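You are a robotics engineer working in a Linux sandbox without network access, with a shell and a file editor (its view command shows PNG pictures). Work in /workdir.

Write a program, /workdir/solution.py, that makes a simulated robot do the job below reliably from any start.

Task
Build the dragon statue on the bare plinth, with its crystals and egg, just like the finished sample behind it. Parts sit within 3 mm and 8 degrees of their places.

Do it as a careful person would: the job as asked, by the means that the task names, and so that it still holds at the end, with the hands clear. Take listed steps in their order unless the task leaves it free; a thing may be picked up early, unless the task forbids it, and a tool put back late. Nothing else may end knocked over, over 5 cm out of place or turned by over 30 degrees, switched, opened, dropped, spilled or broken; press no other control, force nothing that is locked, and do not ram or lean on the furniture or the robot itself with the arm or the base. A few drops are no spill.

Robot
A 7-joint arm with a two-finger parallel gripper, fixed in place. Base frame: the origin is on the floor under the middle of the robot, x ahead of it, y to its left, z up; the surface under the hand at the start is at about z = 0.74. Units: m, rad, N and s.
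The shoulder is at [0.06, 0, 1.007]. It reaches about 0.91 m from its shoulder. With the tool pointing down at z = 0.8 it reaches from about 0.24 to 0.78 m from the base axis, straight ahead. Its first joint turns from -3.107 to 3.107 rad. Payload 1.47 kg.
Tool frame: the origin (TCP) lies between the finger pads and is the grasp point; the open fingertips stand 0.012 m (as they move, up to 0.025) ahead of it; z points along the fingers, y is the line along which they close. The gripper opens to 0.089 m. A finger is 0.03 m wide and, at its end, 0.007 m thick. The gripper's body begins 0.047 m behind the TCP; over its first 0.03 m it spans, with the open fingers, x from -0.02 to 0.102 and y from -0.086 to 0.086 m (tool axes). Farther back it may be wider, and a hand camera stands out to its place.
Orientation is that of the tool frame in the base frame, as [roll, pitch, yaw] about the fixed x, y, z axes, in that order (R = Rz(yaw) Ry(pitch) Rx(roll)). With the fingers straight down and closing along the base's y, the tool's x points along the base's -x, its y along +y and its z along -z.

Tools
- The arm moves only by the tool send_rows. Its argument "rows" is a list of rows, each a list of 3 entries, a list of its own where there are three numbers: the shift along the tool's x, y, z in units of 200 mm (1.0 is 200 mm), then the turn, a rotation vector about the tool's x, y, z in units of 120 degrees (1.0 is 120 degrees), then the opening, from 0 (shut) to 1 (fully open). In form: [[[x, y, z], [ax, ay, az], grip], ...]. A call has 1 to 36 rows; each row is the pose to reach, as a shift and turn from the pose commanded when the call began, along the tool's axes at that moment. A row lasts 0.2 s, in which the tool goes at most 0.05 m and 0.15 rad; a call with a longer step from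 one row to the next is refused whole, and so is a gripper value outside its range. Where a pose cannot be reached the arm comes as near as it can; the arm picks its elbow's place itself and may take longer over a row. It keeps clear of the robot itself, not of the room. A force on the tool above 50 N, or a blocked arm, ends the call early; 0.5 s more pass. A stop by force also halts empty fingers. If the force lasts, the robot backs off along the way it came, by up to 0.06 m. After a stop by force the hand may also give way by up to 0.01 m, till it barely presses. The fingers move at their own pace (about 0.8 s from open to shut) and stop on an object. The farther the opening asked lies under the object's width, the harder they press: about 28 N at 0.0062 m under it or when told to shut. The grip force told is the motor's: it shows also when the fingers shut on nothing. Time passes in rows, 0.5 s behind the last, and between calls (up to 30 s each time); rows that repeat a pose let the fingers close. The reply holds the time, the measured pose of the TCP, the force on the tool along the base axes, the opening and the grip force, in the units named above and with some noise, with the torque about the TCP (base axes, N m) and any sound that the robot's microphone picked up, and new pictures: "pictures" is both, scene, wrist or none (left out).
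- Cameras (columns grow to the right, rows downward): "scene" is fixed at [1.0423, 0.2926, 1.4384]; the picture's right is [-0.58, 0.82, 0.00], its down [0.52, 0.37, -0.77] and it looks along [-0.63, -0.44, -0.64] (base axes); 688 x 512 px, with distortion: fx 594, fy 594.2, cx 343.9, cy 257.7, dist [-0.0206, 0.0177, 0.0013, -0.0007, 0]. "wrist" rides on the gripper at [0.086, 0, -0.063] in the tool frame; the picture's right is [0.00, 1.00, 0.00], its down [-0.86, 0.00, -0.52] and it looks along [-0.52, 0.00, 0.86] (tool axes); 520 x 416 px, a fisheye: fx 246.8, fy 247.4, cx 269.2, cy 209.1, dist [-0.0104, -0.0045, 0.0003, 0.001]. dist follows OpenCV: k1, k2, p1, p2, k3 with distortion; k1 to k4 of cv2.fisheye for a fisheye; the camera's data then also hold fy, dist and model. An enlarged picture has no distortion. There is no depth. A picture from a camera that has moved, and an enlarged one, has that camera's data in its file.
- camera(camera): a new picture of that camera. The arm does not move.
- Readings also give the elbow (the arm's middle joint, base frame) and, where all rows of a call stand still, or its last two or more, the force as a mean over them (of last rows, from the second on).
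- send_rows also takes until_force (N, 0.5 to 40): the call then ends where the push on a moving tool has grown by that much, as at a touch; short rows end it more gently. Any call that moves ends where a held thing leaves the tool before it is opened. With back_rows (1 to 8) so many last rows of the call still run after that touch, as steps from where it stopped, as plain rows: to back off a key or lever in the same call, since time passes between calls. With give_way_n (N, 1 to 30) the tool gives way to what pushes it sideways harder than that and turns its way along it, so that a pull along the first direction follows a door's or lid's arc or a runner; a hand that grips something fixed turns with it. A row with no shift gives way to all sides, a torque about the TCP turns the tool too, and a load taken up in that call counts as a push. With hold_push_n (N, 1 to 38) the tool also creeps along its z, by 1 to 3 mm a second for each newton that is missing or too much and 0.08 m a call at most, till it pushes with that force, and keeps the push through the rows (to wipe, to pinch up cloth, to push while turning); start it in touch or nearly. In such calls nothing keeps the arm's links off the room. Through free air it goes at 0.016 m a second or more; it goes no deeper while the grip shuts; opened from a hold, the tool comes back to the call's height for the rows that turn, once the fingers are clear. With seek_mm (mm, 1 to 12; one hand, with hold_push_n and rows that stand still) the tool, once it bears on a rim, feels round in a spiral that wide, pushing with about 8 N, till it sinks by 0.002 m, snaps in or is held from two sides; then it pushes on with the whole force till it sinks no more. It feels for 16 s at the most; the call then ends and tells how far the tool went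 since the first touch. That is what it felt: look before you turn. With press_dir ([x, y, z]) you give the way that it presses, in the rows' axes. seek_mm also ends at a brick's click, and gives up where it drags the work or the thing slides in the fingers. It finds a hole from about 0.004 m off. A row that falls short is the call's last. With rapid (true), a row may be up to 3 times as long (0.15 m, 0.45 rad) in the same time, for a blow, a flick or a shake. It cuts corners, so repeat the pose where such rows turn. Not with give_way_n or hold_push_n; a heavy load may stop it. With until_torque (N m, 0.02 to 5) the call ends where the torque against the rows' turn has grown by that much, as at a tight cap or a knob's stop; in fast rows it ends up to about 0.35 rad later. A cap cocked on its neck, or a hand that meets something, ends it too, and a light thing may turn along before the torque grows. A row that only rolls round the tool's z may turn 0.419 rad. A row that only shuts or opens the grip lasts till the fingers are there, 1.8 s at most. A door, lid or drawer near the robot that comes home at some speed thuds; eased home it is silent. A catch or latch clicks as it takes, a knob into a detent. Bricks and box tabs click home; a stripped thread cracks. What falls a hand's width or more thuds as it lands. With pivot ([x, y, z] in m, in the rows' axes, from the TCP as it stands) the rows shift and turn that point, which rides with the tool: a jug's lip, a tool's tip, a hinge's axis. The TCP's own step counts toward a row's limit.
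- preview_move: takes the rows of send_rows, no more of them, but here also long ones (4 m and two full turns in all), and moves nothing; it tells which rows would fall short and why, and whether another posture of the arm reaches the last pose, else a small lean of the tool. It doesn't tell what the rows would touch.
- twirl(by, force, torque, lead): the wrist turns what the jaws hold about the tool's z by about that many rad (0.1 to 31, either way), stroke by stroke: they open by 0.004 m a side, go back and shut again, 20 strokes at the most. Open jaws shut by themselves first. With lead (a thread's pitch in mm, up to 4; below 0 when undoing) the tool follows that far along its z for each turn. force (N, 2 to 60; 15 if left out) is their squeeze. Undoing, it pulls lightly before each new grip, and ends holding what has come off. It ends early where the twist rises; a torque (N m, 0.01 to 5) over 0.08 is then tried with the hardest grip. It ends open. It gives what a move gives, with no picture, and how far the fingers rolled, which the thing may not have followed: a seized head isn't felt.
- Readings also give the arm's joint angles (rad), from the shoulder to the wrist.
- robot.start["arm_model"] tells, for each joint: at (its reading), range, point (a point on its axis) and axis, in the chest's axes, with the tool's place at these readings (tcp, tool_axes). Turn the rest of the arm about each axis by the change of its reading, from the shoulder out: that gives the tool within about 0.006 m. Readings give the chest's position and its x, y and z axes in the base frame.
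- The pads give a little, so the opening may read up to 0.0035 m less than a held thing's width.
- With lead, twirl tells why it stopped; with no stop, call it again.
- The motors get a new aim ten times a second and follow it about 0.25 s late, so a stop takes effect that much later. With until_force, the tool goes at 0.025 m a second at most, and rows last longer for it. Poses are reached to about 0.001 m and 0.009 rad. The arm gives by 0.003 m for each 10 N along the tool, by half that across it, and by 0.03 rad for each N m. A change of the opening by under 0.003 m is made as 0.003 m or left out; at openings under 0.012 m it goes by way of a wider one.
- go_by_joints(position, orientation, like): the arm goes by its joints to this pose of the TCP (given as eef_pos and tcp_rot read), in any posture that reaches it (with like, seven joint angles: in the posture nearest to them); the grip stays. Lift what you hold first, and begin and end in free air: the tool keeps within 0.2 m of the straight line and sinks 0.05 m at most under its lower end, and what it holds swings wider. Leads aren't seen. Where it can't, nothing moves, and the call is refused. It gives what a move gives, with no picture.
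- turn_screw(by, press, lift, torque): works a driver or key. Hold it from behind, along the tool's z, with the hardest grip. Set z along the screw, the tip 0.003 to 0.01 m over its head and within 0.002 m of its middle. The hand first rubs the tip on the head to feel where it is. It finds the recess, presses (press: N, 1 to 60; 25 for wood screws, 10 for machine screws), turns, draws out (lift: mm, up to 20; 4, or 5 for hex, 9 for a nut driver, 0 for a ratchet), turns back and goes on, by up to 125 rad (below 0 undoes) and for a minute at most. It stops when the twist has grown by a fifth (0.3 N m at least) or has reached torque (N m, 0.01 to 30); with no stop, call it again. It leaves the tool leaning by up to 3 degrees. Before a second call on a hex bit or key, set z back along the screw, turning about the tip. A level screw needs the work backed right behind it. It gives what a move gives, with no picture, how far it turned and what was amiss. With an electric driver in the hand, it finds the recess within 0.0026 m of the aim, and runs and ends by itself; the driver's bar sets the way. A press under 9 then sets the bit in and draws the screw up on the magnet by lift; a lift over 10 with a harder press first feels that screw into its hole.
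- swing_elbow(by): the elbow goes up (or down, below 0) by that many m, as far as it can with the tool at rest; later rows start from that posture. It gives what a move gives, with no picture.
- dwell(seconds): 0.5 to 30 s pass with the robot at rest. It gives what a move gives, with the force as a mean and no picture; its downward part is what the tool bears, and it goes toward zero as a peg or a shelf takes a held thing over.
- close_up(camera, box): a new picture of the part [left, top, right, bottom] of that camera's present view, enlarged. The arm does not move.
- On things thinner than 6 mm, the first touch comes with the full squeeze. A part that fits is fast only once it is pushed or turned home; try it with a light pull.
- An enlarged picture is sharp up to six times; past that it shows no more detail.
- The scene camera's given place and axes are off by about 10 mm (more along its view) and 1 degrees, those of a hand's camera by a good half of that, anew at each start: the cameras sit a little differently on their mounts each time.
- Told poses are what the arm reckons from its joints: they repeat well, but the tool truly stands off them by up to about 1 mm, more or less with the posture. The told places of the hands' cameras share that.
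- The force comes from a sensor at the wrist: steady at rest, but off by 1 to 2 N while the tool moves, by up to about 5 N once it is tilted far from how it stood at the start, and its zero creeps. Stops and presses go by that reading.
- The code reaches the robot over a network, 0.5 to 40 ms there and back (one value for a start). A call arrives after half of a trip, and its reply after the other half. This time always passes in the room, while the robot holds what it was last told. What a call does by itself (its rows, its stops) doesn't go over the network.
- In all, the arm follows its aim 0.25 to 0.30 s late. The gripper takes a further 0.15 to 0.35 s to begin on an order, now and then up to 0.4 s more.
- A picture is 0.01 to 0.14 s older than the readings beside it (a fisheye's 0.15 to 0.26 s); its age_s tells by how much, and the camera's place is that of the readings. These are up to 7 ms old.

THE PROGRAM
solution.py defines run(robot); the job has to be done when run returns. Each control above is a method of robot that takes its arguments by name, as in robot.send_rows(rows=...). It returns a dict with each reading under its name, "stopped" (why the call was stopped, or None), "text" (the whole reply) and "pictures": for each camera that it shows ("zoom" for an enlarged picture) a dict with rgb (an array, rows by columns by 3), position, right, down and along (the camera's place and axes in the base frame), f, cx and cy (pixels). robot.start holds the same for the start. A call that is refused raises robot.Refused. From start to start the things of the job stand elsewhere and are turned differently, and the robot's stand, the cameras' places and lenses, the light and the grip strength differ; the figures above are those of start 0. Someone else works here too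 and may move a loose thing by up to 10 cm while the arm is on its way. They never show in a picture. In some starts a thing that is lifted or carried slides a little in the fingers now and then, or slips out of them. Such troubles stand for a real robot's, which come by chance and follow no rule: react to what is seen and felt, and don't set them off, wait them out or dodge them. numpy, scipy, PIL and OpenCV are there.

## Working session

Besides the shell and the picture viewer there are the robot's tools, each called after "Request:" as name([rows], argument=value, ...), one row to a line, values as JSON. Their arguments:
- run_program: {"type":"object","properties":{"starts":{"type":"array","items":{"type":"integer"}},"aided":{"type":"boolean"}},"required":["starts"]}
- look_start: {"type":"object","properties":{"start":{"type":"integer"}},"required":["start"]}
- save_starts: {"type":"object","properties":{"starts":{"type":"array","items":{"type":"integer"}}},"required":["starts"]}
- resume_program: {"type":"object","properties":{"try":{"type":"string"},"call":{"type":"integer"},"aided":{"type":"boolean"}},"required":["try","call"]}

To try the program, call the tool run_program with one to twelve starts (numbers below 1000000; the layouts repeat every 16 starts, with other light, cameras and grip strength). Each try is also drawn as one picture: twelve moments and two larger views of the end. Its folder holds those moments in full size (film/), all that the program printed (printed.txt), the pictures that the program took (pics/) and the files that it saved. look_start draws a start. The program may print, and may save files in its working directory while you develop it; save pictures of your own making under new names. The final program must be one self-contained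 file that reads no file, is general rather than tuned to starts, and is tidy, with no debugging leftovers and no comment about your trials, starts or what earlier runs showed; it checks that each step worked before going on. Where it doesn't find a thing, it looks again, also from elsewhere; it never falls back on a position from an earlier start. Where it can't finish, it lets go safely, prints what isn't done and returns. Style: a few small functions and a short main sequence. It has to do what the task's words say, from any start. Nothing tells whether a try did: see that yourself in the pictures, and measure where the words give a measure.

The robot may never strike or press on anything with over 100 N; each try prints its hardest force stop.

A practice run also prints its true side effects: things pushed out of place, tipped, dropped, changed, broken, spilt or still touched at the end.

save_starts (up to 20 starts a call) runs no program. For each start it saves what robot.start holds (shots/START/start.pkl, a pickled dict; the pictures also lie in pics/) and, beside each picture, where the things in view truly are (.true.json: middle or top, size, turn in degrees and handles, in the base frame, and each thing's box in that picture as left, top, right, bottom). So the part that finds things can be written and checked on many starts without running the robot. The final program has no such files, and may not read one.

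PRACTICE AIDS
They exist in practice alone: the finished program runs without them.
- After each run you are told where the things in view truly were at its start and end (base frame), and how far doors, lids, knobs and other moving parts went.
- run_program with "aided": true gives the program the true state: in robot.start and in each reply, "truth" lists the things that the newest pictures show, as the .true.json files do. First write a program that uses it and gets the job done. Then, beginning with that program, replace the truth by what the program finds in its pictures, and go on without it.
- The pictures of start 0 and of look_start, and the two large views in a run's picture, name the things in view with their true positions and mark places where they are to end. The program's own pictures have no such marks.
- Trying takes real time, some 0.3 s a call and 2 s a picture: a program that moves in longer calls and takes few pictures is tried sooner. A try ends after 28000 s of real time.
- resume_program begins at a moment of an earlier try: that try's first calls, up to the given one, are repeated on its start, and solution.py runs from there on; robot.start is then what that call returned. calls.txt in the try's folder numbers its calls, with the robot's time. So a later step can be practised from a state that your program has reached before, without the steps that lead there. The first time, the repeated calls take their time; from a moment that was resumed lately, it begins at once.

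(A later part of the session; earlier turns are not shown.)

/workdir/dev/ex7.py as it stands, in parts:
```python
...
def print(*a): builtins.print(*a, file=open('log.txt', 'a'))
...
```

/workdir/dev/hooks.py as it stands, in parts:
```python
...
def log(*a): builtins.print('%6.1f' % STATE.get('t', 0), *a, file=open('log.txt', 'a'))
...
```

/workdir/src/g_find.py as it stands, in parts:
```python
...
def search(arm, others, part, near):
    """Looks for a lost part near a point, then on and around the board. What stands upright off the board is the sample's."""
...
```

Request:
run_program(starts=[110,111,112,113,114,115,116,117,118,119], aided=true)

```text
start 110: the program ran to its end; ended at 5558 s after 3529 calls; force stops 0; side effects: none; picture: runs/027_start110/film.png
truly, at the start (base frame, m): dragon body middle [0.585, 0.062, 0.803], turned -90.0 degrees; dragon tail middle [0.583, -0.319, 0.793], turned -90.0 degrees; tall crystal middle [0.58, -0.43, 0.799], turned -90.0 degrees; short crystal middle [0.68, 0.15, 0.788], turned -90.0 degrees; dragon egg middle [0.58, 0.155, 0.785], turned -90.0 degrees; right dragon wing middle [0.761, -0.346, 0.817], turned -90.0 degrees; left dragon wing middle [0.764, 0.084, 0.817], turned -90.0 degrees; dragon neck middle [0.678, -0.41, 0.792], turned 0.0 degrees; dragon head middle [0.67, 0.045, 0.79], turned -90.0 degrees; figurine board middle [0.67, -0.14, 0.764], turned -90.0 degrees; bare dragon plinth middle [0.69, -0.14, 0.77], turned -90.0 degrees
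truly, at the end (base frame, m): dragon body middle [0.7, -0.138, 0.813], turned -90.0 degrees; dragon tail middle [0.683, -0.217, 0.803], turned -90.0 degrees; tall crystal middle [0.728, -0.062, 0.809], turned -89.0 degrees; short crystal middle [0.653, -0.063, 0.798], turned -90.0 degrees; dragon egg middle [0.645, -0.128, 0.795], turned 0.0 degrees; right dragon wing middle [0.737, -0.184, 0.899], turned -90.0 degrees; left dragon wing middle [0.763, 0.083, 0.817], turned -90.0 degrees; dragon neck middle [0.701, -0.118, 0.876], turned -90.0 degrees; dragon head middle [0.67, 0.046, 0.79], turned -86.0 degrees; red patch plug middle [0.752, 0.264, 0.747], turned 180.0 degrees; red patch plug middle [0.838, 0.264, 0.747], turned 180.0 degrees; bare dragon plinth middle [0.69, -0.14, 0.77], turned -90.0 degrees; figurine board middle [0.67, -0.14, 0.764], turned -90.0 degrees; green patch plug middle [0.877, 0.264, 0.747], turned -180.0 degrees; sample dragon statue middle [0.949, -0.07, 0.841], turned -105.0 degrees; red patch lead middle [0.795, 0.37, 0.743]
truly, parts that move: reel deck play button slides from 0 (shut) to 2 (open) mm: -0 at the start, -0 to -0 on the way, -0 at the end; reel deck stop button slides from 0 (shut) to 2 (open) mm: -0 at the start, -0 to -0 on the way, -0 at the end; reel deck wind button slides from 0 (shut) to 2 (open) mm: -0 at the start, -0 to -0 on the way, -0 at the end; reel deck zero button slides from 0 (shut) to 2 (open) mm: -0 at the start, -0 to -0 on the way, -0 at the end; reel deck rewind button slides from 0 (shut) to 2 (open) mm: -0 at the start, -0 to -0 on the way, -0 at the end; reel deck speed knob turns from 0 (shut) to 60 (open) degrees: 0 at the start, 0 to 0 on the way, 0 at the end

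start 111: the program ran to its end; ended at 2846 s after 1705 calls; force stops 0; side effects: none; picture: runs/027_start111/film.png
truly, at the start (base frame, m): dragon body middle [0.435, 0.012, 0.803], turned -90.0 degrees; dragon tail middle [0.433, -0.369, 0.793], turned -90.0 degrees; tall crystal middle [0.43, -0.48, 0.799], turned -90.0 degrees; short crystal middle [0.53, 0.1, 0.788], turned -90.0 degrees; dragon egg middle [0.43, 0.105, 0.785], turned -90.0 degrees; right dragon wing middle [0.611, -0.396, 0.817], turned -90.0 degrees; left dragon wing middle [0.613, 0.034, 0.817], turned -90.0 degrees; dragon neck middle [0.528, -0.46, 0.792], turned 0.0 degrees; dragon head middle [0.52, -0.004, 0.79], turned -90.0 degrees; bare dragon plinth middle [0.54, -0.19, 0.77], turned -90.0 degrees; figurine board middle [0.52, -0.19, 0.764], turned -90.0 degrees
truly, at the end (base frame, m): dragon body middle [0.55, -0.187, 0.813], turned -89.0 degrees; dragon tail middle [0.534, -0.265, 0.803], turned -90.0 degrees; tall crystal middle [0.578, -0.112, 0.809], turned -90.0 degrees; short crystal middle [0.502, -0.112, 0.798], turned -90.0 degrees; dragon egg middle [0.494, -0.178, 0.795], turned -90.0 degrees; right dragon wing middle [0.538, -0.331, 0.769], turned -135.0 degrees; left dragon wing middle [0.514, -0.234, 0.899], turned -89.0 degrees; dragon neck middle [0.55, -0.166, 0.876], turned -89.0 degrees; dragon head middle [0.55, -0.155, 0.924], turned -89.0 degrees; bare dragon plinth middle [0.54, -0.19, 0.77], turned -90.0 degrees; figurine board middle [0.52, -0.19, 0.764], turned -90.0 degrees
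truly, parts that move: reel deck wind button slides from 0 (shut) to 2 (open) mm: -0 at the start, -0 to -0 on the way, -0 at the end; reel deck play button slides from 0 (shut) to 2 (open) mm: -0 at the start, -0 to -0 on the way, -0 at the end; reel deck rewind button slides from 0 (shut) to 2 (open) mm: -0 at the start, -0 to -0 on the way, -0 at the end; reel deck stop button slides from 0 (shut) to 2 (open) mm: -0 at the start, -0 to -0 on the way, -0 at the end; reel deck zero button slides from 0 (shut) to 2 (open) mm: -0 at the start, -0 to -0 on the way, -0 at the end
there is no way to take the right wing
there is no way to take the right wing
there is no way to take the right wing
there is no way to take the right wing
there is no way to take the right wing
there is no way to take the right wing
Not in place: right wing

start 112: the program ran to its end; ended at 5545 s after 3480 calls; force stops 0; side effects: none; picture: runs/027_start112/film.png
truly, at the start (base frame, m): dragon body middle [0.535, 0.062, 0.803], turned -90.0 degrees; dragon tail middle [0.533, -0.319, 0.793], turned -90.0 degrees; tall crystal middle [0.53, -0.43, 0.799], turned -90.0 degrees; short crystal middle [0.63, 0.15, 0.788], turned -90.0 degrees; dragon egg middle [0.53, 0.155, 0.785], turned -90.0 degrees; right dragon wing middle [0.712, -0.346, 0.817], turned -90.0 degrees; left dragon wing middle [0.713, 0.084, 0.817], turned -90.0 degrees; dragon neck middle [0.628, -0.41, 0.792], turned 0.0 degrees; dragon head middle [0.62, 0.046, 0.79], turned -90.0 degrees
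truly, at the end (base frame, m): dragon body middle [0.649, -0.138, 0.813], turned -90.0 degrees; dragon tail middle [0.633, -0.217, 0.803], turned -90.0 degrees; tall crystal middle [0.677, -0.062, 0.809], turned -90.0 degrees; short crystal middle [0.601, -0.063, 0.798], turned -90.0 degrees; dragon egg middle [0.527, 0.154, 0.785], turned -180.0 degrees; right dragon wing middle [0.685, -0.184, 0.899], turned -90.0 degrees; left dragon wing middle [0.613, -0.184, 0.899], turned -90.0 degrees; dragon neck middle [0.649, -0.118, 0.876], turned -90.0 degrees; dragon head middle [0.649, -0.106, 0.924], turned -89.0 degrees; red patch plug middle [0.702, 0.264, 0.747], turned -180.0 degrees; red patch plug middle [0.788, 0.264, 0.747], turned 180.0 degrees; figurine board middle [0.619, -0.14, 0.764], turned -90.0 degrees; bare dragon plinth middle [0.639, -0.14, 0.77], turned -90.0 degrees; red patch lead middle [0.745, 0.37, 0.743]; green patch plug middle [0.827, 0.264, 0.747], turned -180.0 degrees; sample dragon statue middle [0.908, 0.025, 0.841], turned -105.0 degrees
truly, parts that move: reel deck zero button slides from 0 (shut) to 2 (open) mm: -0 at the start, -0 to -0 on the way, -0 at the end; reel deck stop button slides from 0 (shut) to 2 (open) mm: -0 at the start, -0 to -0 on the way, -0 at the end; reel deck play button slides from 0 (shut) to 2 (open) mm: -0 at the start, -0 to -0 on the way, -0 at the end; reel deck wind button slides from 0 (shut) to 2 (open) mm: -0 at the start, -0 to -0 on the way, -0 at the end; reel deck rewind button slides from 0 (shut) to 2 (open) mm: -0 at the start, -0 to -0 on the way, -0 at the end
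there is no way to take the egg
there is no way to take the egg

start 113: the program ran to its end; ended at 4816 s after 2916 calls; force stops 0; side effects: none; picture: runs/027_start113/film.png
truly, at the start (base frame, m): dragon body middle [0.485, 0.012, 0.803], turned -90.0 degrees; dragon tail middle [0.483, -0.369, 0.793], turned -90.0 degrees; tall crystal middle [0.48, -0.48, 0.799], turned -90.0 degrees; short crystal middle [0.58, 0.1, 0.788], turned -90.0 degrees; dragon egg middle [0.48, 0.105, 0.785], turned -90.0 degrees; right dragon wing middle [0.661, -0.396, 0.817], turned -90.0 degrees; left dragon wing middle [0.663, 0.034, 0.817], turned -90.0 degrees; dragon neck middle [0.578, -0.46, 0.792], turned 0.0 degrees; dragon head middle [0.57, -0.005, 0.79], turned -90.0 degrees; reel deck rewind button middle [0.39, 0.475, 0.894], slid to -0.0 (shut 0.0, open 0.002); reel deck wind button middle [0.432, 0.475, 0.894], slid to -0.0 (shut 0.0, open 0.002); reel deck play button middle [0.474, 0.475, 0.894], slid to -0.0 (shut 0.0, open 0.002); red patch plug middle [0.652, 0.214, 0.747], turned 180.0 degrees; reel deck stop button middle [0.516, 0.475, 0.894], slid to -0.0 (shut 0.0, open 0.002); reel deck zero button middle [0.558, 0.475, 0.894], slid to -0.0 (shut 0.0, open 0.002)
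truly, at the end (base frame, m): dragon body middle [0.6, -0.188, 0.813], turned -89.0 degrees; dragon tail middle [0.583, -0.265, 0.803], turned -90.0 degrees; tall crystal middle [0.628, -0.112, 0.809], turned -91.0 degrees; short crystal middle [0.552, -0.112, 0.798], turned -88.0 degrees; dragon egg middle [0.544, -0.178, 0.795], turned -90.0 degrees; right dragon wing middle [0.637, -0.233, 0.898], turned -89.0 degrees; left dragon wing middle [0.739, -0.258, 0.755], turned -160.0 degrees; dragon neck middle [0.6, -0.167, 0.876], turned -89.0 degrees; dragon head middle [0.599, -0.156, 0.924], turned -89.0 degrees; bare dragon plinth middle [0.59, -0.19, 0.77], turned -90.0 degrees; figurine board middle [0.57, -0.19, 0.764], turned -90.0 degrees; sample dragon statue middle [0.853, -0.076, 0.841], turned -80.0 degrees
truly, parts that move: reel deck rewind button slides from 0 (shut) to 2 (open) mm: -0 at the start, -0 to -0 on the way, -0 at the end; reel deck wind button slides from 0 (shut) to 2 (open) mm: -0 at the start, -0 to -0 on the way, -0 at the end; reel deck play button slides from 0 (shut) to 2 (open) mm: -0 at the start, -0 to -0 on the way, -0 at the end; reel deck stop button slides from 0 (shut) to 2 (open) mm: -0 at the start, -0 to -0 on the way, -0 at the end; reel deck zero button slides from 0 (shut) to 2 (open) mm: -0 at the start, -0 to -0 on the way, -0 at the end
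there is no way to take the left wing
there is no way to take the left wing
there is no way to take the left wing
there is no way to take the left wing
there is no way to take the left wing
there is no way to take the left wing
Not in place: left wing

start 114: the program ran to its end; ended at 2440 s after 1682 calls; force stops 0; side effects: dr body on the floor; picture: runs/027_start114/film.png
truly, at the start (base frame, m): dragon body middle [0.535, 0.012, 0.803], turned -90.0 degrees; dragon tail middle [0.533, -0.369, 0.793], turned -90.0 degrees; tall crystal middle [0.53, -0.48, 0.799], turned -90.0 degrees; short crystal middle [0.63, 0.1, 0.788], turned -90.0 degrees; dragon egg middle [0.53, 0.105, 0.785], turned -90.0 degrees; right dragon wing middle [0.711, -0.396, 0.817], turned -90.0 degrees; left dragon wing middle [0.713, 0.034, 0.817], turned -90.0 degrees; dragon neck middle [0.628, -0.46, 0.792], turned 0.0 degrees; dragon head middle [0.62, -0.005, 0.79], turned -90.0 degrees; reel deck rewind button middle [0.44, 0.475, 0.894], slid to -0.0 (shut 0.0, open 0.002); reel deck wind button middle [0.482, 0.475, 0.894], slid to -0.0 (shut 0.0, open 0.002); reel deck play button middle [0.524, 0.475, 0.894], slid to -0.0 (shut 0.0, open 0.002); reel deck stop button middle [0.566, 0.475, 0.894], slid to -0.0 (shut 0.0, open 0.002); reel deck zero button middle [0.608, 0.475, 0.894], slid to -0.0 (shut 0.0, open 0.002); red patch plug middle [0.702, 0.214, 0.747], turned 180.0 degrees; red patch lead middle [0.745, 0.32, 0.743]
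truly, at the end (base frame, m): dragon body middle [0.303, -0.005, 0.031], turned -93.0 degrees; dragon tail middle [0.634, -0.266, 0.803], turned -90.0 degrees; tall crystal middle [0.678, -0.113, 0.809], turned -91.0 degrees; short crystal middle [0.602, -0.113, 0.798], turned -90.0 degrees; dragon egg middle [0.594, -0.179, 0.795], turned 92.0 degrees; right dragon wing middle [0.712, -0.397, 0.817], turned -90.0 degrees; left dragon wing middle [0.713, 0.033, 0.817], turned -90.0 degrees; dragon neck middle [0.628, -0.46, 0.792], turned 0.0 degrees; dragon head middle [0.62, -0.005, 0.79], turned -90.0 degrees; bare dragon plinth middle [0.64, -0.191, 0.77], turned -90.0 degrees; figurine board middle [0.62, -0.19, 0.764], turned -90.0 degrees
truly, parts that move: reel deck rewind button slides from 0 (shut) to 2 (open) mm: -0 at the start, -0 to -0 on the way, -0 at the end; reel deck wind button slides from 0 (shut) to 2 (open) mm: -0 at the start, -0 to -0 on the way, -0 at the end; reel deck play button slides from 0 (shut) to 2 (open) mm: -0 at the start, -0 to -0 on the way, -0 at the end; reel deck stop button slides from 0 (shut) to 2 (open) mm: -0 at the start, -0 to -0 on the way, -0 at the end; reel deck zero button slides from 0 (shut) to 2 (open) mm: -0 at the start, -0 to -0 on the way, -0 at the end; reel deck speed knob turns from 0 (shut) to 60 (open) degrees: 0 at the start, 0 to 0 on the way, 0 at the end
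Not in place: body, neck, right wing, left wing, head

start 115: the program ran to its end; ended at 5526 s after 3288 calls; force stops 1, the hardest at 50 N; side effects: none; picture: runs/027_start115/film.png
truly, at the start (base frame, m): dragon body middle [0.485, 0.112, 0.803], turned -90.0 degrees; dragon tail middle [0.483, -0.269, 0.793], turned -90.0 degrees; tall crystal middle [0.48, -0.38, 0.799], turned -90.0 degrees; short crystal middle [0.58, 0.2, 0.788], turned -90.0 degrees; dragon egg middle [0.48, 0.205, 0.785], turned -90.0 degrees; right dragon wing middle [0.661, -0.296, 0.817], turned -90.0 degrees; left dragon wing middle [0.664, 0.134, 0.817], turned -90.0 degrees; dragon neck middle [0.578, -0.36, 0.792], turned 0.0 degrees; dragon head middle [0.57, 0.095, 0.79], turned -90.0 degrees; bare dragon plinth middle [0.59, -0.09, 0.77], turned -90.0 degrees; figurine board middle [0.57, -0.09, 0.764], turned -90.0 degrees
truly, at the end (base frame, m): dragon body middle [0.599, -0.087, 0.813], turned -90.0 degrees; dragon tail middle [0.583, -0.164, 0.803], turned -90.0 degrees; tall crystal middle [0.628, -0.011, 0.809], turned -91.0 degrees; short crystal middle [0.552, -0.011, 0.798], turned -90.0 degrees; dragon egg middle [0.544, -0.077, 0.795], turned -90.0 degrees; right dragon wing middle [0.635, -0.132, 0.899], turned -90.0 degrees; left dragon wing middle [0.564, -0.133, 0.899], turned -90.0 degrees; dragon neck middle [0.473, 0.04, 0.769], turned 33.0 degrees; dragon head middle [0.57, 0.096, 0.79], turned -90.0 degrees; bare dragon plinth middle [0.59, -0.089, 0.77], turned -90.0 degrees; figurine board middle [0.57, -0.09, 0.764], turned -90.0 degrees; sample dragon statue middle [0.847, 0.069, 0.841], turned -81.0 degrees
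truly, parts that move: reel deck zero button slides from 0 (shut) to 2 (open) mm: -0 at the start, -0 to -0 on the way, -0 at the end; reel deck stop button slides from 0 (shut) to 2 (open) mm: -0 at the start, -0 to -0 on the way, -0 at the end; reel deck play button slides from 0 (shut) to 2 (open) mm: -0 at the start, -0 to -0 on the way, -0 at the end; reel deck wind button slides from 0 (shut) to 2 (open) mm: -0 at the start, -0 to -0 on the way, -0 at the end; reel deck rewind button slides from 0 (shut) to 2 (open) mm: -0 at the start, -0 to -0 on the way, -0 at the end

start 116: the program ran to its end; ended at 3023 s after 1887 calls; force stops 0; side effects: none; picture: runs/027_start116/film.png
truly, at the start (base frame, m): dragon body middle [0.435, 0.062, 0.803], turned -90.0 degrees; dragon tail middle [0.433, -0.319, 0.793], turned -90.0 degrees; tall crystal middle [0.43, -0.43, 0.799], turned -90.0 degrees; short crystal middle [0.53, 0.15, 0.788], turned -90.0 degrees; dragon egg middle [0.43, 0.155, 0.785], turned -90.0 degrees; right dragon wing middle [0.611, -0.346, 0.817], turned -90.0 degrees; left dragon wing middle [0.614, 0.084, 0.817], turned -90.0 degrees; dragon neck middle [0.528, -0.41, 0.792], turned 0.0 degrees; dragon head middle [0.52, 0.046, 0.79], turned -90.0 degrees; bare dragon plinth middle [0.54, -0.14, 0.77], turned -90.0 degrees; figurine board middle [0.52, -0.14, 0.764], turned -90.0 degrees; red patch plug middle [0.602, 0.264, 0.747], turned 180.0 degrees
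truly, at the end (base frame, m): dragon body middle [0.549, -0.138, 0.813], turned -90.0 degrees; dragon tail middle [0.533, -0.216, 0.803], turned -90.0 degrees; tall crystal middle [0.577, -0.062, 0.809], turned 90.0 degrees; short crystal middle [0.502, -0.062, 0.798], turned -91.0 degrees; dragon egg middle [0.494, -0.128, 0.795], turned -90.0 degrees; right dragon wing middle [0.586, -0.184, 0.899], turned -90.0 degrees; left dragon wing middle [0.513, -0.185, 0.899], turned -90.0 degrees; dragon neck middle [0.549, -0.118, 0.876], turned -90.0 degrees; dragon head middle [0.549, -0.106, 0.924], turned -89.0 degrees; bare dragon plinth middle [0.54, -0.14, 0.77], turned -90.0 degrees; figurine board middle [0.52, -0.14, 0.764], turned -90.0 degrees; sample dragon statue middle [0.786, -0.042, 0.841], turned -84.0 degrees
truly, parts that move: reel deck stop button slides from 0 (shut) to 2 (open) mm: -0 at the start, -0 to -0 on the way, -0 at the end; reel deck play button slides from 0 (shut) to 2 (open) mm: -0 at the start, -0 to -0 on the way, -0 at the end; reel deck wind button slides from 0 (shut) to 2 (open) mm: -0 at the start, -0 to -0 on the way, -0 at the end; reel deck rewind button slides from 0 (shut) to 2 (open) mm: -0 at the start, -0 to -0 on the way, -0 at the end; reel deck zero button slides from 0 (shut) to 2 (open) mm: -0 at the start, -0 to -0 on the way, -0 at the end
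The statue is built.

start 117: the program ran to its end; ended at 5597 s after 3618 calls; force stops 0; side effects: none; picture: runs/027_start117/film.png
truly, at the start (base frame, m): dragon body middle [0.535, 0.012, 0.803], turned -90.0 degrees; dragon tail middle [0.533, -0.369, 0.793], turned -90.0 degrees; tall crystal middle [0.53, -0.48, 0.799], turned -90.0 degrees; short crystal middle [0.63, 0.1, 0.788], turned -90.0 degrees; dragon egg middle [0.53, 0.105, 0.785], turned -90.0 degrees; right dragon wing middle [0.711, -0.396, 0.817], turned -90.0 degrees; left dragon wing middle [0.713, 0.034, 0.817], turned -90.0 degrees; dragon neck middle [0.628, -0.46, 0.792], turned 0.0 degrees; dragon head middle [0.62, -0.005, 0.79], turned -90.0 degrees; bare dragon plinth middle [0.64, -0.19, 0.77], turned -90.0 degrees; figurine board middle [0.62, -0.19, 0.764], turned -90.0 degrees; red patch plug middle [0.702, 0.214, 0.747], turned 180.0 degrees; red patch plug middle [0.788, 0.214, 0.747], turned 180.0 degrees
truly, at the end (base frame, m): dragon body middle [0.646, -0.181, 0.813], turned -89.0 degrees; dragon tail middle [0.63, -0.26, 0.803], turned -89.0 degrees; tall crystal middle [0.673, -0.105, 0.809], turned -89.0 degrees; short crystal middle [0.597, -0.106, 0.798], turned -89.0 degrees; dragon egg middle [0.59, -0.172, 0.795], turned -89.0 degrees; right dragon wing middle [0.642, 0.104, 0.777], turned 32.0 degrees; left dragon wing middle [0.61, -0.227, 0.899], turned -89.0 degrees; dragon neck middle [0.646, -0.16, 0.876], turned -92.0 degrees; dragon head middle [0.646, -0.149, 0.924], turned -94.0 degrees; red patch plug middle [0.702, 0.214, 0.747], turned 180.0 degrees; green patch plug middle [0.827, 0.214, 0.747], turned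 -180.0 degrees; red patch lead middle [0.745, 0.32, 0.743]; green patch plug middle [0.913, 0.214, 0.747], turned 180.0 degrees; green patch lead middle [0.87, 0.32, 0.743]; bare dragon plinth middle [0.636, -0.183, 0.77], turned -89.0 degrees; figurine board middle [0.615, -0.184, 0.764], turned -89.0 degrees
truly, parts that move: reel deck zero button slides from 0 (shut) to 2 (open) mm: -0 at the start, -0 to -0 on the way, -0 at the end; reel deck stop button slides from 0 (shut) to 2 (open) mm: -0 at the start, -0 to -0 on the way, -0 at the end; reel deck wind button slides from 0 (shut) to 2 (open) mm: -0 at the start, -0 to -0 on the way, -0 at the end; reel deck play button slides from 0 (shut) to 2 (open) mm: -0 at the start, -0 to -0 on the way, -0 at the end; reel deck rewind button slides from 0 (shut) to 2 (open) mm: -0 at the start, -0 to -0 on the way, -0 at the end
there is no way to take the right wing
there is no way to take the right wing

start 118: the program ran to its end; ended at 2451 s after 1439 calls; force stops 0; side effects: none; picture: runs/027_start118/film.png
truly, at the start (base frame, m): dragon body middle [0.485, 0.012, 0.803], turned -90.0 degrees; dragon tail middle [0.483, -0.369, 0.793], turned -90.0 degrees; tall crystal middle [0.48, -0.48, 0.799], turned -90.0 degrees; short crystal middle [0.58, 0.1, 0.788], turned -90.0 degrees; dragon egg middle [0.48, 0.105, 0.785], turned -90.0 degrees; right dragon wing middle [0.661, -0.396, 0.817], turned -90.0 degrees; left dragon wing middle [0.663, 0.034, 0.817], turned -90.0 degrees; dragon neck middle [0.578, -0.46, 0.792], turned 0.0 degrees; dragon head middle [0.57, -0.005, 0.79], turned -90.0 degrees; bare dragon plinth middle [0.59, -0.19, 0.77], turned -90.0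 degrees; figurine board middle [0.57, -0.19, 0.764], turned -90.0 degrees; blue patch plug middle [0.652, -0.594, 0.747], turned 0.0 degrees
truly, at the end (base frame, m): dragon body middle [0.6, -0.187, 0.813], turned -91.0 degrees; dragon tail middle [0.583, -0.266, 0.803], turned -90.0 degrees; tall crystal middle [0.628, -0.112, 0.809], turned -90.0 degrees; short crystal middle [0.552, -0.112, 0.798], turned -90.0 degrees; dragon egg middle [0.544, -0.178, 0.795], turned -90.0 degrees; right dragon wing middle [0.635, -0.234, 0.899], turned -91.0 degrees; left dragon wing middle [0.563, -0.233, 0.899], turned -91.0 degrees; dragon neck middle [0.6, -0.166, 0.876], turned -91.0 degrees; dragon head middle [0.6, -0.154, 0.924], turned -90.0 degrees; bare dragon plinth middle [0.59, -0.19, 0.77], turned -90.0 degrees; figurine board middle [0.57, -0.19, 0.764], turned -90.0 degrees
truly, parts that move: reel deck zero button slides from 0 (shut) to 2 (open) mm: -0 at the start, -0 to -0 on the way, -0 at the end; reel deck stop button slides from 0 (shut) to 2 (open) mm: -0 at the start, -0 to -0 on the way, -0 at the end; reel deck play button slides from 0 (shut) to 2 (open) mm: -0 at the start, -0 to -0 on the way, -0 at the end; reel deck wind button slides from 0 (shut) to 2 (open) mm: -0 at the start, -0 to -0 on the way, -0 at the end; reel deck rewind button slides from 0 (shut) to 2 (open) mm: -0 at the start, -0 to -0 on the way, -0 at the end
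The statue is built.

start 119: the program ran to its end; ended at 4868 s after 2959 calls; force stops 0; side effects: none; picture: runs/027_start119/film.png
truly, at the start (base frame, m): dragon body middle [0.535, 0.012, 0.803], turned -90.0 degrees; dragon tail middle [0.533, -0.369, 0.793], turned -90.0 degrees; tall crystal middle [0.53, -0.48, 0.799], turned -90.0 degrees; short crystal middle [0.63, 0.1, 0.788], turned -90.0 degrees; dragon egg middle [0.53, 0.105, 0.785], turned -90.0 degrees; right dragon wing middle [0.711, -0.396, 0.817], turned -90.0 degrees; left dragon wing middle [0.713, 0.034, 0.817], turned -90.0 degrees; dragon neck middle [0.628, -0.46, 0.792], turned 0.0 degrees; dragon head middle [0.62, -0.005, 0.79], turned -90.0 degrees; reel deck rewind button middle [0.44, 0.475, 0.894], slid to -0.0 (shut 0.0, open 0.002); reel deck wind button middle [0.482, 0.475, 0.894], slid to -0.0 (shut 0.0, open 0.002); reel deck play button middle [0.524, 0.475, 0.894], slid to -0.0 (shut 0.0, open 0.002); reel deck stop button middle [0.566, 0.475, 0.894], slid to -0.0 (shut 0.0, open 0.002); reel deck speed knob middle [0.195, 0.475, 0.9], turned to 0.0 degrees (shut 0.0, open 60.0); reel deck zero button middle [0.608, 0.475, 0.894], slid to -0.0 (shut 0.0, open 0.002); red patch plug middle [0.702, 0.214, 0.747], turned 180.0 degrees
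truly, at the end (base frame, m): dragon body middle [0.649, -0.188, 0.813], turned -91.0 degrees; dragon tail middle [0.632, -0.266, 0.803], turned -90.0 degrees; tall crystal middle [0.677, -0.112, 0.809], turned -92.0 degrees; short crystal middle [0.601, -0.112, 0.798], turned -90.0 degrees; dragon egg middle [0.593, -0.178, 0.795], turned -90.0 degrees; right dragon wing middle [0.685, -0.235, 0.899], turned -91.0 degrees; left dragon wing middle [0.612, -0.234, 0.899], turned -91.0 degrees; dragon neck middle [0.65, -0.168, 0.876], turned -91.0 degrees; dragon head middle [0.65, -0.156, 0.924], turned -90.0 degrees; bare dragon plinth middle [0.639, -0.19, 0.77], turned -90.0 degrees; figurine board middle [0.619, -0.19, 0.764], turned -90.0 degrees
truly, parts that move: reel deck rewind button slides from 0 (shut) to 2 (open) mm: -0 at the start, -0 to -0 on the way, -0 at the end; reel deck wind button slides from 0 (shut) to 2 (open) mm: -0 at the start, -0 to -0 on the way, -0 at the end; reel deck play button slides from 0 (shut) to 2 (open) mm: -0 at the start, -0 to -0 on the way, -0 at the end; reel deck stop button slides from 0 (shut) to 2 (open) mm: -0 at the start, -0 to -0 on the way, -0 at the end; reel deck speed knob turns from 0 (shut) to 60 (open) degrees: 0 at the start, 0 to 0 on the way, 0 at the end; reel deck zero button slides from 0 (shut) to 2 (open) mm: -0 at the start, -0 to -0 on the way, -0 at the end
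The statue is built.
```

```bash
cd /workdir; cp dev/solution_run024.py solution.py; python3 dev/sumy.py '027*' tail,egg,crystal,body,neck,head,wing | cut -c1-1100
```

```text
110 egg @235: L.91 DROP GONE I.90t104 [board 9>5 w26 r5] P H.75 >b10 down I.94t104 [stand 63>41 w24 r5] P H.81 >s40 inX SHO SHO H.76! >b46 down I.91t104 [stand 63>41 w25 r5] P H.83 >s39 in L.92 [g] P H.87 >g in L.94 OK
110 body @1250: L.90 left GONE I.87t92 [board 18>37 w58 r11] P H.77 down I.33t161! I.37t150! I.35t150! I.37t146! LOST
110 body @1806: I.40t143! I.37t156! I.38t146! I.39t150! LOST
110 body @2135: I.88t33 [stand 18>15 w62 r6] P left GONE I.35t136! I.90t58 [stand 0>58 w64 r10] P H.80 >s59 in L.86 H.85 >g in L.90 OK
110 neck @2599: L.78 left GONE I.84t107 [board 9>11 w67 r3] P H.82 down I.85t104 [stand 63>41 w21 r6] P H.82 >s42 in L.82 [g] P H.89 >g10 in L.84 OK
110 left wing @3229: L.97 DROP GONE I.85t92 [goal 45>59 w77 r11] P left I.85t92 [goal 45>59 w77 r11] P H.88 >b58 down I.82t87 [stand 45>46 w76 r5] P left GONE I.83t71 NONE NONE [board 32>50 w15 r13] P H.88 down I.79t86 [stand 36>50 w77 r10] Px66.0 I.82t85 [stand 27>60 w77 r4] P H.93 >s64 in L.93 [g] P H.71! H.82 NONE down I.84t92 [board 18>30 w65 r6] P H.89 down I.85t90 [stand 27>63 w76 r5] Px66.5 I.81t91 [stand 36>56 w76 r5] P H.88 >s58 left inX I.89t119 [board 36>62 w75 r11] Px63.6 I.82t94 [board 36>45 w67 r5] P H.71 H.71 NONE left down I.86t91 [board 0>3 w65 r8] P H.88 down I.81t90 FAIL
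110 left wing @5225: L.86t90 [stand 54>37 w76 r5] left Px66.0 I.82t87 [stand 45>43 w76 r5] Px65.5 I.81t91 [stand 45>53 w78 r7] P H.91 >s54 in Traceback
111 tail @143: L.87 DROP GONE I.86t80 [board 0>21 w38 r5] P H.91 down I.81t59 [stand 0>59 w20 r6] P left GONE I.86t59 [stand 0>59 w20 r5] P H.80 >s59 inX H.82 >s55 in L.93 [g] P H.89 >g in L.89 OK
111 body @1147: L.88 DROP GONE I.78t100 NONE [board 63>54 w75 r13] P H.92 down I.78t104 [stand 45>60 w63 r10] P H.75 H.80 >s59 inX H.84 >s61 in L.87 [g] P H.84 >g in L.87 OK
111 right wing @1889: L.86 H.93 >g DROP I.88t90 [board 0>10 w67 r5] P H.92 down I.87t85 [stand 63>36 w78 r6] P H.95 >b45 left I.76t70 NONE NONE NONE NONE FAIL
111 right wing @2481: L.78t70 NONE NONE NONE NONE FAIL
111 right wing @2641: L.79t71 NONE NONE NONE NONE FAIL
111 right wing @2661: L.78t71 NONE NONE NONE NONE FAIL
111 right wing @2744: L.79t71 NONE NONE NONE NONE FAIL
111 right wing @2761: L.80t71 NONE NONE NONE NONE FAIL
112 egg @243: L.90 DROP GONE I.67t96! NONE NONE NONE NONE FAIL
112 body @661: L.91 DROP GONE I.34t25! I.38t136! I.85t36 [stand 0>36 w64 r8] P H.88 >s36 in L.89 [g] P H.89 >g in L.90 OK
112 egg @1144: L.42t107! I.68t85! NONE NONE NONE NONE FAIL
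112 left wing @1481: L.15t6! I.83t94 [board 9>16 w74 r8] Px63.1 I.85t67 [board 0>29 w74 r11] Px59.7 SHO I.80t81 [board 0>22 w64 r12] Px77.5 I.82t81 [board 0>22 w64 r12] P DROP GONE I.86t91 [board 0>14 w77 r8] P H.92 down I.84t85 [stand 45>41 w76 r5] P H.95 >s47 in L.91t8 H.94 >g in L.94 OK
112 egg @2512: L.41t83! I.50t87! I.90t104 [board 0>17 w44 r6] P H.81 down I.96t104 [stand 63>41 w25 r5] P H.88 >s41 in L.91 [s] P H.89 >s in L.92 [s] P H.87 >s in L.94 [s] P H.88 >s in L.93 [s] P H.89 >s in L.94 [s] P H.89 >s in L.90 [s] P H.90 >s in L.90 [s] P H.90 >s in L.92 [s] P H.90 >s in L.92 [s] P H.85 >s in L.91 [s] P H.85 >s in L.91 [s] P H.88 >s in L.92 [s] P H.90 >s in L.92 FAIL
112 egg @4437: L.93 [s] P H.91 >s in L.91 [s] P H.87 >s in L.91 [s] P H.86 >s in L.89 [s] P H.90 >s in L.90 [s] P H.87 >s in L.94 [s] P H.87 >s in L.89 [s] P H.83 >s in L.89 [s] P H.88 >s in L.92 [s] P H.87 >s in L.89 [s] P H.90 >s in Traceback
113 tail @147: L.89 H.89 >g DROP I.82t125 [board 9>0 w17 r5] P H.69 H.93 down I.82t140 [board 54>63 w34 r5] P H.90 down I.80t59 [stand 0>59 w20 r6] P left GONE I.87t59 [stand 0>59 w12 r10] P H.83 >s57 in L.90t6 [g] P H.89 >g11 in L.85 OK
113 body @1271: L.81 H.91 >g DROP I.79t139 [board 63>45 w62 r8] P H.68! H.89 down I.32t158! I.82t35 [stand 36>1 w61 r7] P H.88 >s in L.86 [g] P H.88 >g in L.87 OK
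113 neck @1928: L.86 H.93 >g left I.78t94 [board 0>1 w25 r6] P H.87 >b18 down I.81t93 [stand 63>31 w23 r8] P H.92 >s31 in L.91 [g] P H.95 >g in L.84 OK
113 right wing @2487: L.94 H.61! H.90 >g19 in L.86 OK
113 left wing @2632: L.95 H.86 NONE down I.81t106 [board 18>36 w74 r12] Px64.0 I.83t98 [board 0>27 w15 r6] P H.94 down I.85t84 [stand 45>40 w76 r5] P left left GONE I.80t96 NONE NONE NONE NONE FAIL
113 left wing @3230: L.82t96 NONE NONE NONE NONE FAIL
113 head @3258: L.82 DROP GONE I.81t152 [board 45>0 w43 r7] REF P H.85 down I.80t91 [board 54>45 w39 r2] P left GONE I.85t90 [board 0>0 w39 r3] P H.88 down I.78t90 [board 36>55 w39 r3] P H.87 down I.73t76 [board 9>13 w25 r7] P left GONE I.75t106 [board 0>9 w65 r4] P H.88 left I.84t93 NONE [stand 36>62 w7 r12] P H.92 >s60 in L.78 [g] P H.92 >g10 in L.79 OK
113 left wing @4640: L.81t96 NONE NONE NONE NONE FAIL
113 left wing @4657: L.83t96 NONE NONE NONE NONE FAIL
113 left wing @4726: L.82t96 NONE NONE NONE NONE FAIL
113 left wing @4742: L.80t96 NONE NONE NONE NONE FAIL
114 egg @247: L.91 DROP GONE I.88t104 [board 0>7 w44 r5] P H.92 down I.89t104 [board 0>7 w24 r1] P H.88 down I.91t91 [stand 54>37 w24 r5] P H.90 >s37 in L.93 [g] P H.90 >g in L.93 OK
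114 body @1116: L.90 DROP GONE I.18t119! I.22t21! LOST
114 body @1441: LOST
114 body @1650: LOST
114 body @1827: LOST
114 body @2044: LOST
114 body @2223: LOST
115 tail @156: L.90 DROP GONE I.85t59 [stand 0>59 w15 r7] P H.84 >s59 in L.90 [g] P H.92 >g in L.85 OK
115 body @828: L.89 H.87 >g DROP H.32! left GONE I.75t112 [stand 63>49 w49 r6] P H.77 >s48 in L.87 [g] P H.87 >g in L.80 OK
115 neck @1235: L.88 H.96 >g left I.76t93 [board 9>11 w27 r3] P H.89 down I.78t94 [stand 63>32 w26 r6] P H.91 >s31 in L.81 [g] P H.95 >g left I.83t109 [board 0>2 w22 r2] P H.92 down I.47t140! LOST
115 right wing @2289: L.90 DROP GONE I.83t76 [board 0>19 w41 r10] Px33.1 I.79t75 [board 0>20 w41 r10] Px30.4 left I.77t81 [board 0>17 w75 r11] Px54.5 I.81t79 [board 0>19 w41 r12] Px33.1 I.82t80 NONE [stand 18>62 w77 r16] Px66.5 I.80t79 [board 0>20 w75 r11] Px64.4 I.81t78 [board 0>20 w75 r11] Px60.0 I.83t84 [board 0>17 w75 r10] Px66.0 I.85t81 [board 0>19 w75 r10] Px67.2 I.82t80 [board 0>20 w75 r11] Px62.1 I.88t80 [board 9>29 w76 r12] Px62.1 I.86t80 [board 0>22 w75 r11] Px43.9 STOP I.85t87 [stand 36>51 w77 r11] Px65.5 I.83t86 FAIL
115 neck @4224: I.44t48! LOST
115 right wing @4517: L.86t86 [stand 63>25 w76 r10] left Px64.4 I.80t79 [board 9>25 w45 r12] Px24.4 I.84t78 [board 0>21 w41 r13] Px30.8 I.81t87 [board 0>15 w44 r11] Px34.0 I.66t87 [board 27>35 w14 r6] P H.66 H.71 down I.82t85 [stand 54>41 w78 r5] P H.95 >s43 in L.91t8 H.87 >g in Traceback
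116 tail @148: L.82 DROP GONE I.79t145 [board 27>64 w14 r4] P H.84 down I.84t68 [board 18>28 w67 r10] P H.84 >b18 down I.76t141 [board 63>61 w34 r7] P H.88 down I.75t58 [stand 0>58 w12 r8] Px25.2 I.83t58 [stand 0>58 w12 r7] P left GONE I.79t72 [stand 9>63 w14 r4] P H.86 >s63 in L.79 [g] P H.88 >g in L.83 OK
116 tall crystal @1494: L.54 I.72 H.92 >g in L.64 OK
116 body @1685: L.61 left GONE I.69t113 [stand 54>60 w49 r9] P H.86 >s59 SHO REF REF in SHO SHO L.73 [g] P H.86 >g15 in L.69 OK
116 head @2402: L.67 DROP GONE I.66t92 [board 45>55 w39 r4] P H.88 down SHO I.69t76 [stand 63>16 w25 r4] P H.92 >s11 in L.63 [g] P H.85 >g in L.65 OK
117 tail @142: L.80 DROP GONE I.82t58 [stand 0>58 w12 r8] P H.85 >s58 inX H.82 NONE down I.84t59 [stand 0>59 w19 r5] P H.85 >s58 in L.24! I.86t148 [board 27>54 w13 r6] P H.81 >b54 down I.85t140 [board 0>5 w18 r4] P H.80 down I.86t144 [board 0>9 w12 r5] P H.87 >b down I.84t140 [board 0>7 w35 r6] P H.88 >b down I.84t142 [board 63>45 w34 r6] P H.94 down I.85t59 [stand 0>59 w20 r5] P H.85 >s59 in L.23t22! I.84t142 [board 9>10 w13 r5] P H.78 down I.85t137 [board 63>53 w34 r5] P H.94 down I.85t69 [stand 9>60 w17 r4] P H.82 >s60 in L.93 [g] P H.92 >g in L.93 OK
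117 body @2618: L.87 DROP GONE I.85 [g] P H.87 >g in L.84 OK
117 right wing @2937: L.96 left I.86t69 NONE NONE NONE NONE FAIL
117 left wing @3067: L.95 left GONE I.82t116 [board 0>27 w75 r8] Px64.3 I.51t81! I.82t91 [board 0>3 w76 r9] left Px65.6 I.79t90 NONE [board 0>3 w76 r10] left Px65.6 I.82t90 [board 0>3 w77 r11] Px64.3 I.80t90 NONE [board 0>3 w77 r9] P H.93 down I.83t88 [stand 36>53 w76 r5] P H.90 >s30 inX H.93 >s33 inX H.90 >g38 inX H.90 >g38 inX H.92 NONE down I.95t21 [g] P H.77! >g17 inX H.93 >g21 in L.83 OK
117 right wing @4566: L.95t52 NONE [stand 9>61 w14 r11] P H.97 >s61 inX H.87 NONE down I.63t94 NONE [board 36>56 w67 r10] P left GONE I.55t91! I.66t43! NONE NONE NONE NONE FAIL
117 right wing @5247: L.43t49! I.70t37! NONE NONE NONE [stand 28>11 w10 r11] Px0.0 I.87t73 [board 27>47 w78 r5] P H.93 down Traceback
118 tail @147: L.88 DROP GONE I.85t140 [board 45>63 w34 r8] P H.88 >b63 down I.83t59 [stand 0>59 w20 r6] P H.89 >s59 in L.93 [g] P H.91 >g in L.91 OK
118 body @931: L.89 DROP GONE I.76t103 [stand 63>41 w63 r6] P H.82 >s39 in L.87 [g] P H.88 >g in L.87 OK
118 left wing @1483: L.94 H.93 >g DROP I.82t104 NONE NONE NONE [board 59>41 w41 r14] Px30.1 I.78t16! NONE NONE NONE [stand 53>58 w8 r13] Px20.5 I.87t98 [board 0>24 w16 r10] P H.88! down I.86t86 [stand 27>59 w76 r5] P H.96 >s62 in L.91t6 [g] P H.93 >g in L.93 OK
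119 tail @146: L.86 DROP GONE I.87t140 [board 36>52 w64 r9] P H.87 down I.87t153 [board 54>36 w66 r9] P H.92 down I.88t69 [stand 9>61 w14 r6] P H.84 >s60 in L.95 [g] P H.85 >g in L.93 OK
119 body @1039: L.87 H.88 >g DROP I.82t105 [board 9>18 w64 r6] P H.92 down I.78t104 [stand 45>60 w62 r10] P H.88 >s59 in L.82 [g] P H.88 >g in L.89 OK
119 left wing @1759: L.89 DROP GONE I.80t95 [board 9>11 w77 r4] P H.90 down I.87t89 [stand 45>44 w76 r5] left Px65.3 I.87t88 [stand 45>43 w76 r6] Px66.0 I.82t90 [stand 36>54 w77 r9] Px66.5 I.80t83 [stand 45>38 w77 r9] Px66.0 I.81t81 [stand 36>45 w75 r6] Px66.0 I.80t79 [stand 27>53 w75 r7] Px65.6 I.84t73 [stand 27>47 w75 r7] Px64.8 I.81t74 [stand 36>39 w75 r7] Px65.6 I.80t75 [stand 27>49 w75 r7] Px65.6 I.81t75 [stand 36>39 w75 r9] left Px64.4 I.81t75 [stand 45>31 w75 r9] Px65.3 I.80t76 [stand 45>32 w75 r8] Px61.5 left I.81t73 FAIL
119 left wing @3565: L.79t73 [stand 18>55 w76 r10] left Px63.6 I.80t73 [stand 9>64 w76 r10] Px65.6 I.82t73 [stand 9>64 w76 r11] Px66.8 I.78t71 [board 0>25 w75 r12] Px67.2 I.81t72 [stand 9>63 w75 r12] Px67.2 I.84t74 [board 0>23 w75 r13] Px63.6 left I.83t75 [board 0>22 w41 r11] left Px29.9 I.79t87 NONE [board 0>20 w65 r12] P H.91 down I.81t90 [stand 54>45 w78 r4] P H.88 >s44 in L.92t8 H.90 >g in L.93 OK
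```

```bash
cd /workdir; show(){ awk -v a=$2 -v b=$3 '$1>=a && $1<=b' runs/027_start$1/log.txt | grep -v "calibrate\|match_plinth\|follow_plinth" | cut -c1-230; echo; }; show 110 1250 1300; show 110 2599 2650; show 113 1928 2000;  show 115 1235 1310; show 116 1685 1740; show 117 2937 2990; show 117 3067 3120; show 113 2632 2720
```

```text
1250.0 locate tall crystal 0.95 [729.8 -61.1 785.6] yaw 87 tilt 1.0 | err [1.8 0.4 1.6] true yaw -91.0 tilt 0 age 0 p167 (0.4s)
1250.0   seated True [ 1.4  0.1 -0.2] [-0.1 -1.  -2.1] call 848
1250.0 ==== body call 848
1264.8 locate body 0.90 [586.1  59.7 774.9] yaw 89 tilt 0.2 | err [ 1.1 -0.1  1.3] true yaw -90.0 tilt 0 age 0 p170 (1.8s)
1264.8 plan goal cost 0.0 rise 0 lean 0 roll 1.4 width 49.1 risk 0.0 ()  | pick lean 0 roll 1.7 of 58 (0.1s)
1283.3 pick True opening 48.5 of 49.1 call 866 (0.1s)
1287.2       STOP send_rows stopped in row 5: the held thing left the tool; the commanded pose is now the measured one
1288.2 see_in_hand GONE (0.3s)

2599.6 locate body 0.90 [ 701.9 -140.4  785.2] yaw 89 tilt 0.2 | err [1.9 0.6 1.6] true yaw -90.0 tilt 0 age 0 p405 (0.7s)
2599.6   seated True [-0.2 -0.7 -0.4] [-0.1 -0.2  0. ] call 1689
2599.6 ==== neck call 1689
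2614.7 locate neck 0.78 [ 680.8 -410.8  775.6] yaw 178 tilt 0.4 | err [ 0.1 -0.8  1.7] true yaw 0.0 tilt 0 age 0 p408 (1.1s)
2614.7 plan goal cost 0.0 rise 0 lean 10 roll 1.4 width 21.6 risk 0.0 ()  | pick lean 10 roll -0.6 of 58 (0.0s)
2630.3 pick True opening 22.1 of 21.6 call 1706 (0.1s)
2636.6       STOP send_rows stopped in row 17: the held thing left the tool; the commanded pose is now the measured one
2637.6 see_in_hand GONE (0.2s)

1928.5 locate body 0.87 [ 599.8 -190.5  783.2] yaw 87 tilt 0.4 | err [ 0.  -0.2 -0.4] true yaw -92.0 tilt 0 age 0 p288 (0.7s)
1928.5   seated True [-0.2  0.3 -0.1] [ 0.3  0.4 -2.3] call 1177
1928.5 ==== neck call 1177
1944.0 locate neck 0.86 [ 581.1 -458.7  773.8] yaw -178 tilt 1.3 | err [ 0.1  1.  -0.2] true yaw 0.0 tilt 0 age 0 p291 (1.0s)
1944.0 plan goal cost 0.0 rise 0 lean 0 roll -1.8 width 21.6 risk 0.0 ()  | pick lean 0 roll 2.4 of 58 (0.0s)
1956.1 pick True opening 22.1 of 21.6 call 1194 (0.0s)
1974.0 fit_in_hand 0.93 205 tip [ 1.5 -1.   0.9] turn [ 2.   1.1 -0.1] open 22.1 [ 548.1 -342.2  835.7] yaw -35 tilt 10.0 | err [-0.7  0.3 -1.6] true yaw 146.0 tilt 11 age 0 k30 (0.2s)
1974.0 plan goal cost 0.0 rise 0 lean 1 roll -1.8 width 22.1 risk 0.0 []  (0.0s)
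1976.2       STOP send_rows stopped in row 7: the held thing left the tool; the commanded pose is now the measured one

1235.9 locate body 0.80 [598.9 -89.4 783.5] yaw 89 tilt 0.4 | err [-1.1 -0.6 -0. ] true yaw -90.0 tilt 0 age 0 p168 (0.6s)
1235.9   seated True [0.5 0.3 0.1] [-0.1 -0.4 -0.5] call 788
1235.9 ==== neck call 788
1253.0 locate neck 0.88 [ 578.6 -360.1  773.9] yaw -179 tilt 0.3 | err [-2.1 -0.1  0. ] true yaw 0.0 tilt 0 age 0 p171 (0.9s)
1253.0 plan goal cost 0.0 rise 0 lean 0 roll -1.7 width 21.6 risk 0.0 ()  | pick lean 0 roll 2.5 of 58 (0.1s)
1271.9 pick True opening 22.1 of 21.6 call 806 (0.1s)
1291.9 fit_in_hand 0.96 226 tip [-1.4 -0.4 -0.3] turn [0.6 1.5 0.1] open 22.1 [ 706.8 -121.   797.2] yaw -12 tilt 14.2 | err [ 0.4 -1.5 -0.1] true yaw 169.0 tilt 14 age 0 k16 (0.2s)
1291.9 plan goal cost 0.0 rise 0 lean 1 roll -1.7 width 22.1 risk 0.0 []  (0.0s)
1293.9       STOP send_rows stopped in row 5: the held thing left the tool; the commanded pose is now the measured one

1685.7 locate tall crystal 0.64 [579.  -64.7 783.8] yaw 90 tilt 0.3 | err [ 0.8 -2.7 -0.2] true yaw 91.0 tilt 0 age 0 p269 (0.4s)
1685.7   seated True [-1.9 -0.7  0.7] [-0.3 -0.   0. ] call 1046
1685.7 ==== body call 1046
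1705.0 locate body 0.61 [435.2  60.2 773. ] yaw 92 tilt 0.9 | err [ 0.3 -0.1 -0.5] true yaw -90.0 tilt 0 age 0 p272 (1.8s)
1705.0 plan goal cost 0.0 rise 0 lean 0 roll 1.3 width 49.1 risk 0.0 ()  | pick lean 0 roll 1.7 of 58 (0.1s)
1722.6 pick True opening 48.3 of 49.1 call 1065 (0.1s)
1726.5       STOP send_rows stopped in row 5: the held thing left the tool; the commanded pose is now the measured one
1727.5 see_in_hand GONE (0.2s)

2937.8 locate neck 0.86 [ 649.6 -167.8  859.5] yaw 89 tilt 1.2 | err [-0.   1.2  1.5] true yaw -90.0 tilt 0 age 0 p423 (0.6s)
2937.8   seated True [-0.2  0.7  0.2] [ 0.8  0.9 -1.3] call 1957
2937.8 ==== right wing call 1957
2954.3 locate right wing 0.96 [ 690.3 -359.5  775.5] yaw 90 tilt 0.3 | err [-0.4  0.6  1.3] true yaw -90.0 tilt 0 age 0 p426 (1.4s)
2954.3 plan goal cost 0.0 rise 0 lean 10 roll 0.7 width 11.3 risk 0.0 ()  | pick lean 10 roll 0.5 of 58 (0.0s)
2970.2 pick True opening 12.2 of 11.3 call 1974 (0.0s)
2971.8       STOP send_rows stopped in row 4: the held thing left the tool; the commanded pose is now the measured one

3067.8 plan NONE () k51 (0.7s)
3067.8 plan NONE () k52 (0.8s)
3067.8 plan NONE () k53 (0.6s)
3067.8 plan NONE () k54 (1.2s)
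3067.8   seated False [-167.6  -30.6  -36.4] [ 36.1 -58.3   1.1] call 2039
3067.8 ==== left wing call 2039
3098.4 locate left wing 0.95 [735.3  70.  775.3] yaw 90 tilt 0.3 | err [-0.8  0.2  1.1] true yaw -90.0 tilt 0 age 0 p448 (1.3s)
3098.4 plan goal cost 0.0 rise 0 lean 0 roll -1.4 width 11.2 risk 0.0 ()  | pick lean 0 roll -0.9 of 58 (0.0s)
3114.3 pick True opening 12.2 of 11.2 call 2056 (0.0s)
3119.4       STOP send_rows stopped in row 10: the held thing left the tool; the commanded pose is now the measured one

2632.2 locate right wing 0.86 [ 612.9 -194.8  857.5] yaw 89 tilt 4.4 | err [-0.2 -0.5 -2.2] true yaw -91.0 tilt 5 age 0 p389 (0.8s)
2632.2   seated True [ 0.5 -0.9  0.2] [ 3.2 -3.1 -1. ] call 1616
2632.2 ==== left wing call 1616
2646.6 locate left wing 0.95 [685.3  69.3 773.8] yaw 90 tilt 0.4 | err [ 0.4 -0.6 -0.4] true yaw -90.0 tilt 0 age 0 p392 (1.8s)
2646.6 plan goal cost 0.0 rise 0 lean 2 roll -1.4 width 11.2 risk 0.0 ()  | pick lean 2 roll -0.9 of 58 (1.7s)
2664.6 pick True opening 12.0 of 11.2 call 1633 (0.1s)
2686.4 fit_in_hand 0.86 674 tip [ 19.5   0.3 -29.8] turn [-0.2 64.4 -0.4] open 12.0 [ 558.4 -360.1  865.2] yaw -12 tilt 56.6 | err [-0.2 -0.9 -2.1] true yaw 168.0 tilt 57 age 0 k42 (7.9s)
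2686.4 plan NONE [] k43 (0.6s)
2703.0 set_down None (0.0s)
```

```bash
cd /workdir; cat > /tmp/a.py <<'EOF'
import glob,re,collections
for run in sorted({d[5:8] for d in glob.glob('runs/*')}):
    n=collections.Counter(); ev=[]
    for d in sorted(glob.glob(f'runs/{run}*')):
        try: L=open(d+'/log.txt').read().splitlines()
        except: continue
        held=None; k=0; part=None; risk=None
        for l in L:
            w=l.split()
            if len(w)<2: continue
            if w[1]=='====': part=' '.join(w[2:-2])
            if w[1]=='plan' and 'pick lean' in l: risk=float(re.search(r'risk (\S+)',l)[1])
            if w[1]=='pick' and w[2]=='True': held=float(w[0]); k+=1; n['proper' if not risk else 'loose']+=1
            if w[1] in('INJECT','plug_in','set_down') and w[2]!='False': held=None
            if held and 'left the tool' in l: ev.append(f"{d[-3:].strip('t')}:{part[:7]}{'' if not risk else '*'}#{k}+{float(w[0])-held:.0f}"); held=None
    if n: print(run,dict(n),' '.join(ev))
EOF
python3 /tmp/a.py
```

```text
020 {'proper': 59, 'loose': 17} 
021 {'proper': 68} 60:left wi#8+3
022 {'proper': 72} 
023 {'proper': 93, 'loose': 74} 70:left wi*#20+43 71:tail*#2+16 73:tail*#2+24 74:egg*#3+112 74:neck#11+5 74:left wi*#17+33 74:left wi*#18+8 74:head*#22+41 76:egg*#4+99 76:egg*#5+93 76:egg*#6+1 76:right w*#15+128 77:tail*#3+32
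025 {'proper': 112, 'loose': 82} 79:neck#18+4 81:left wi#24+4 83:left wi*#23+1 83:left wi*#24+1 84:body#11+4
026 {'proper': 33, 'loose': 48} 87:tail*#3+5 90:tail*#2+5 90:tail*#3+21 90:tail*#4+5 94:tail*#2+2 94:tail*#7+1 95:tail*#2+6 95:tail*#3+20
027 {'proper': 134, 'loose': 95} 110:body#9+4 110:body*#11+1 110:neck#14+6 110:left wi*#20+2 110:left wi*#22+8 110:left wi*#27+44 110:left wi*#28+59 111:tail*#3+5 111:right w*#16+29 113:tail*#4+7 113:neck#14+20 113:left wi*#21+2 113:head*#24+4 113:head*#27+20 113:head*#28+27 115:neck#10+22 115:neck#13+22 116:tail*#5+6 116:body#11+4 117:right w#20+2 117:left wi#21+5 117:right w*#26+7
```

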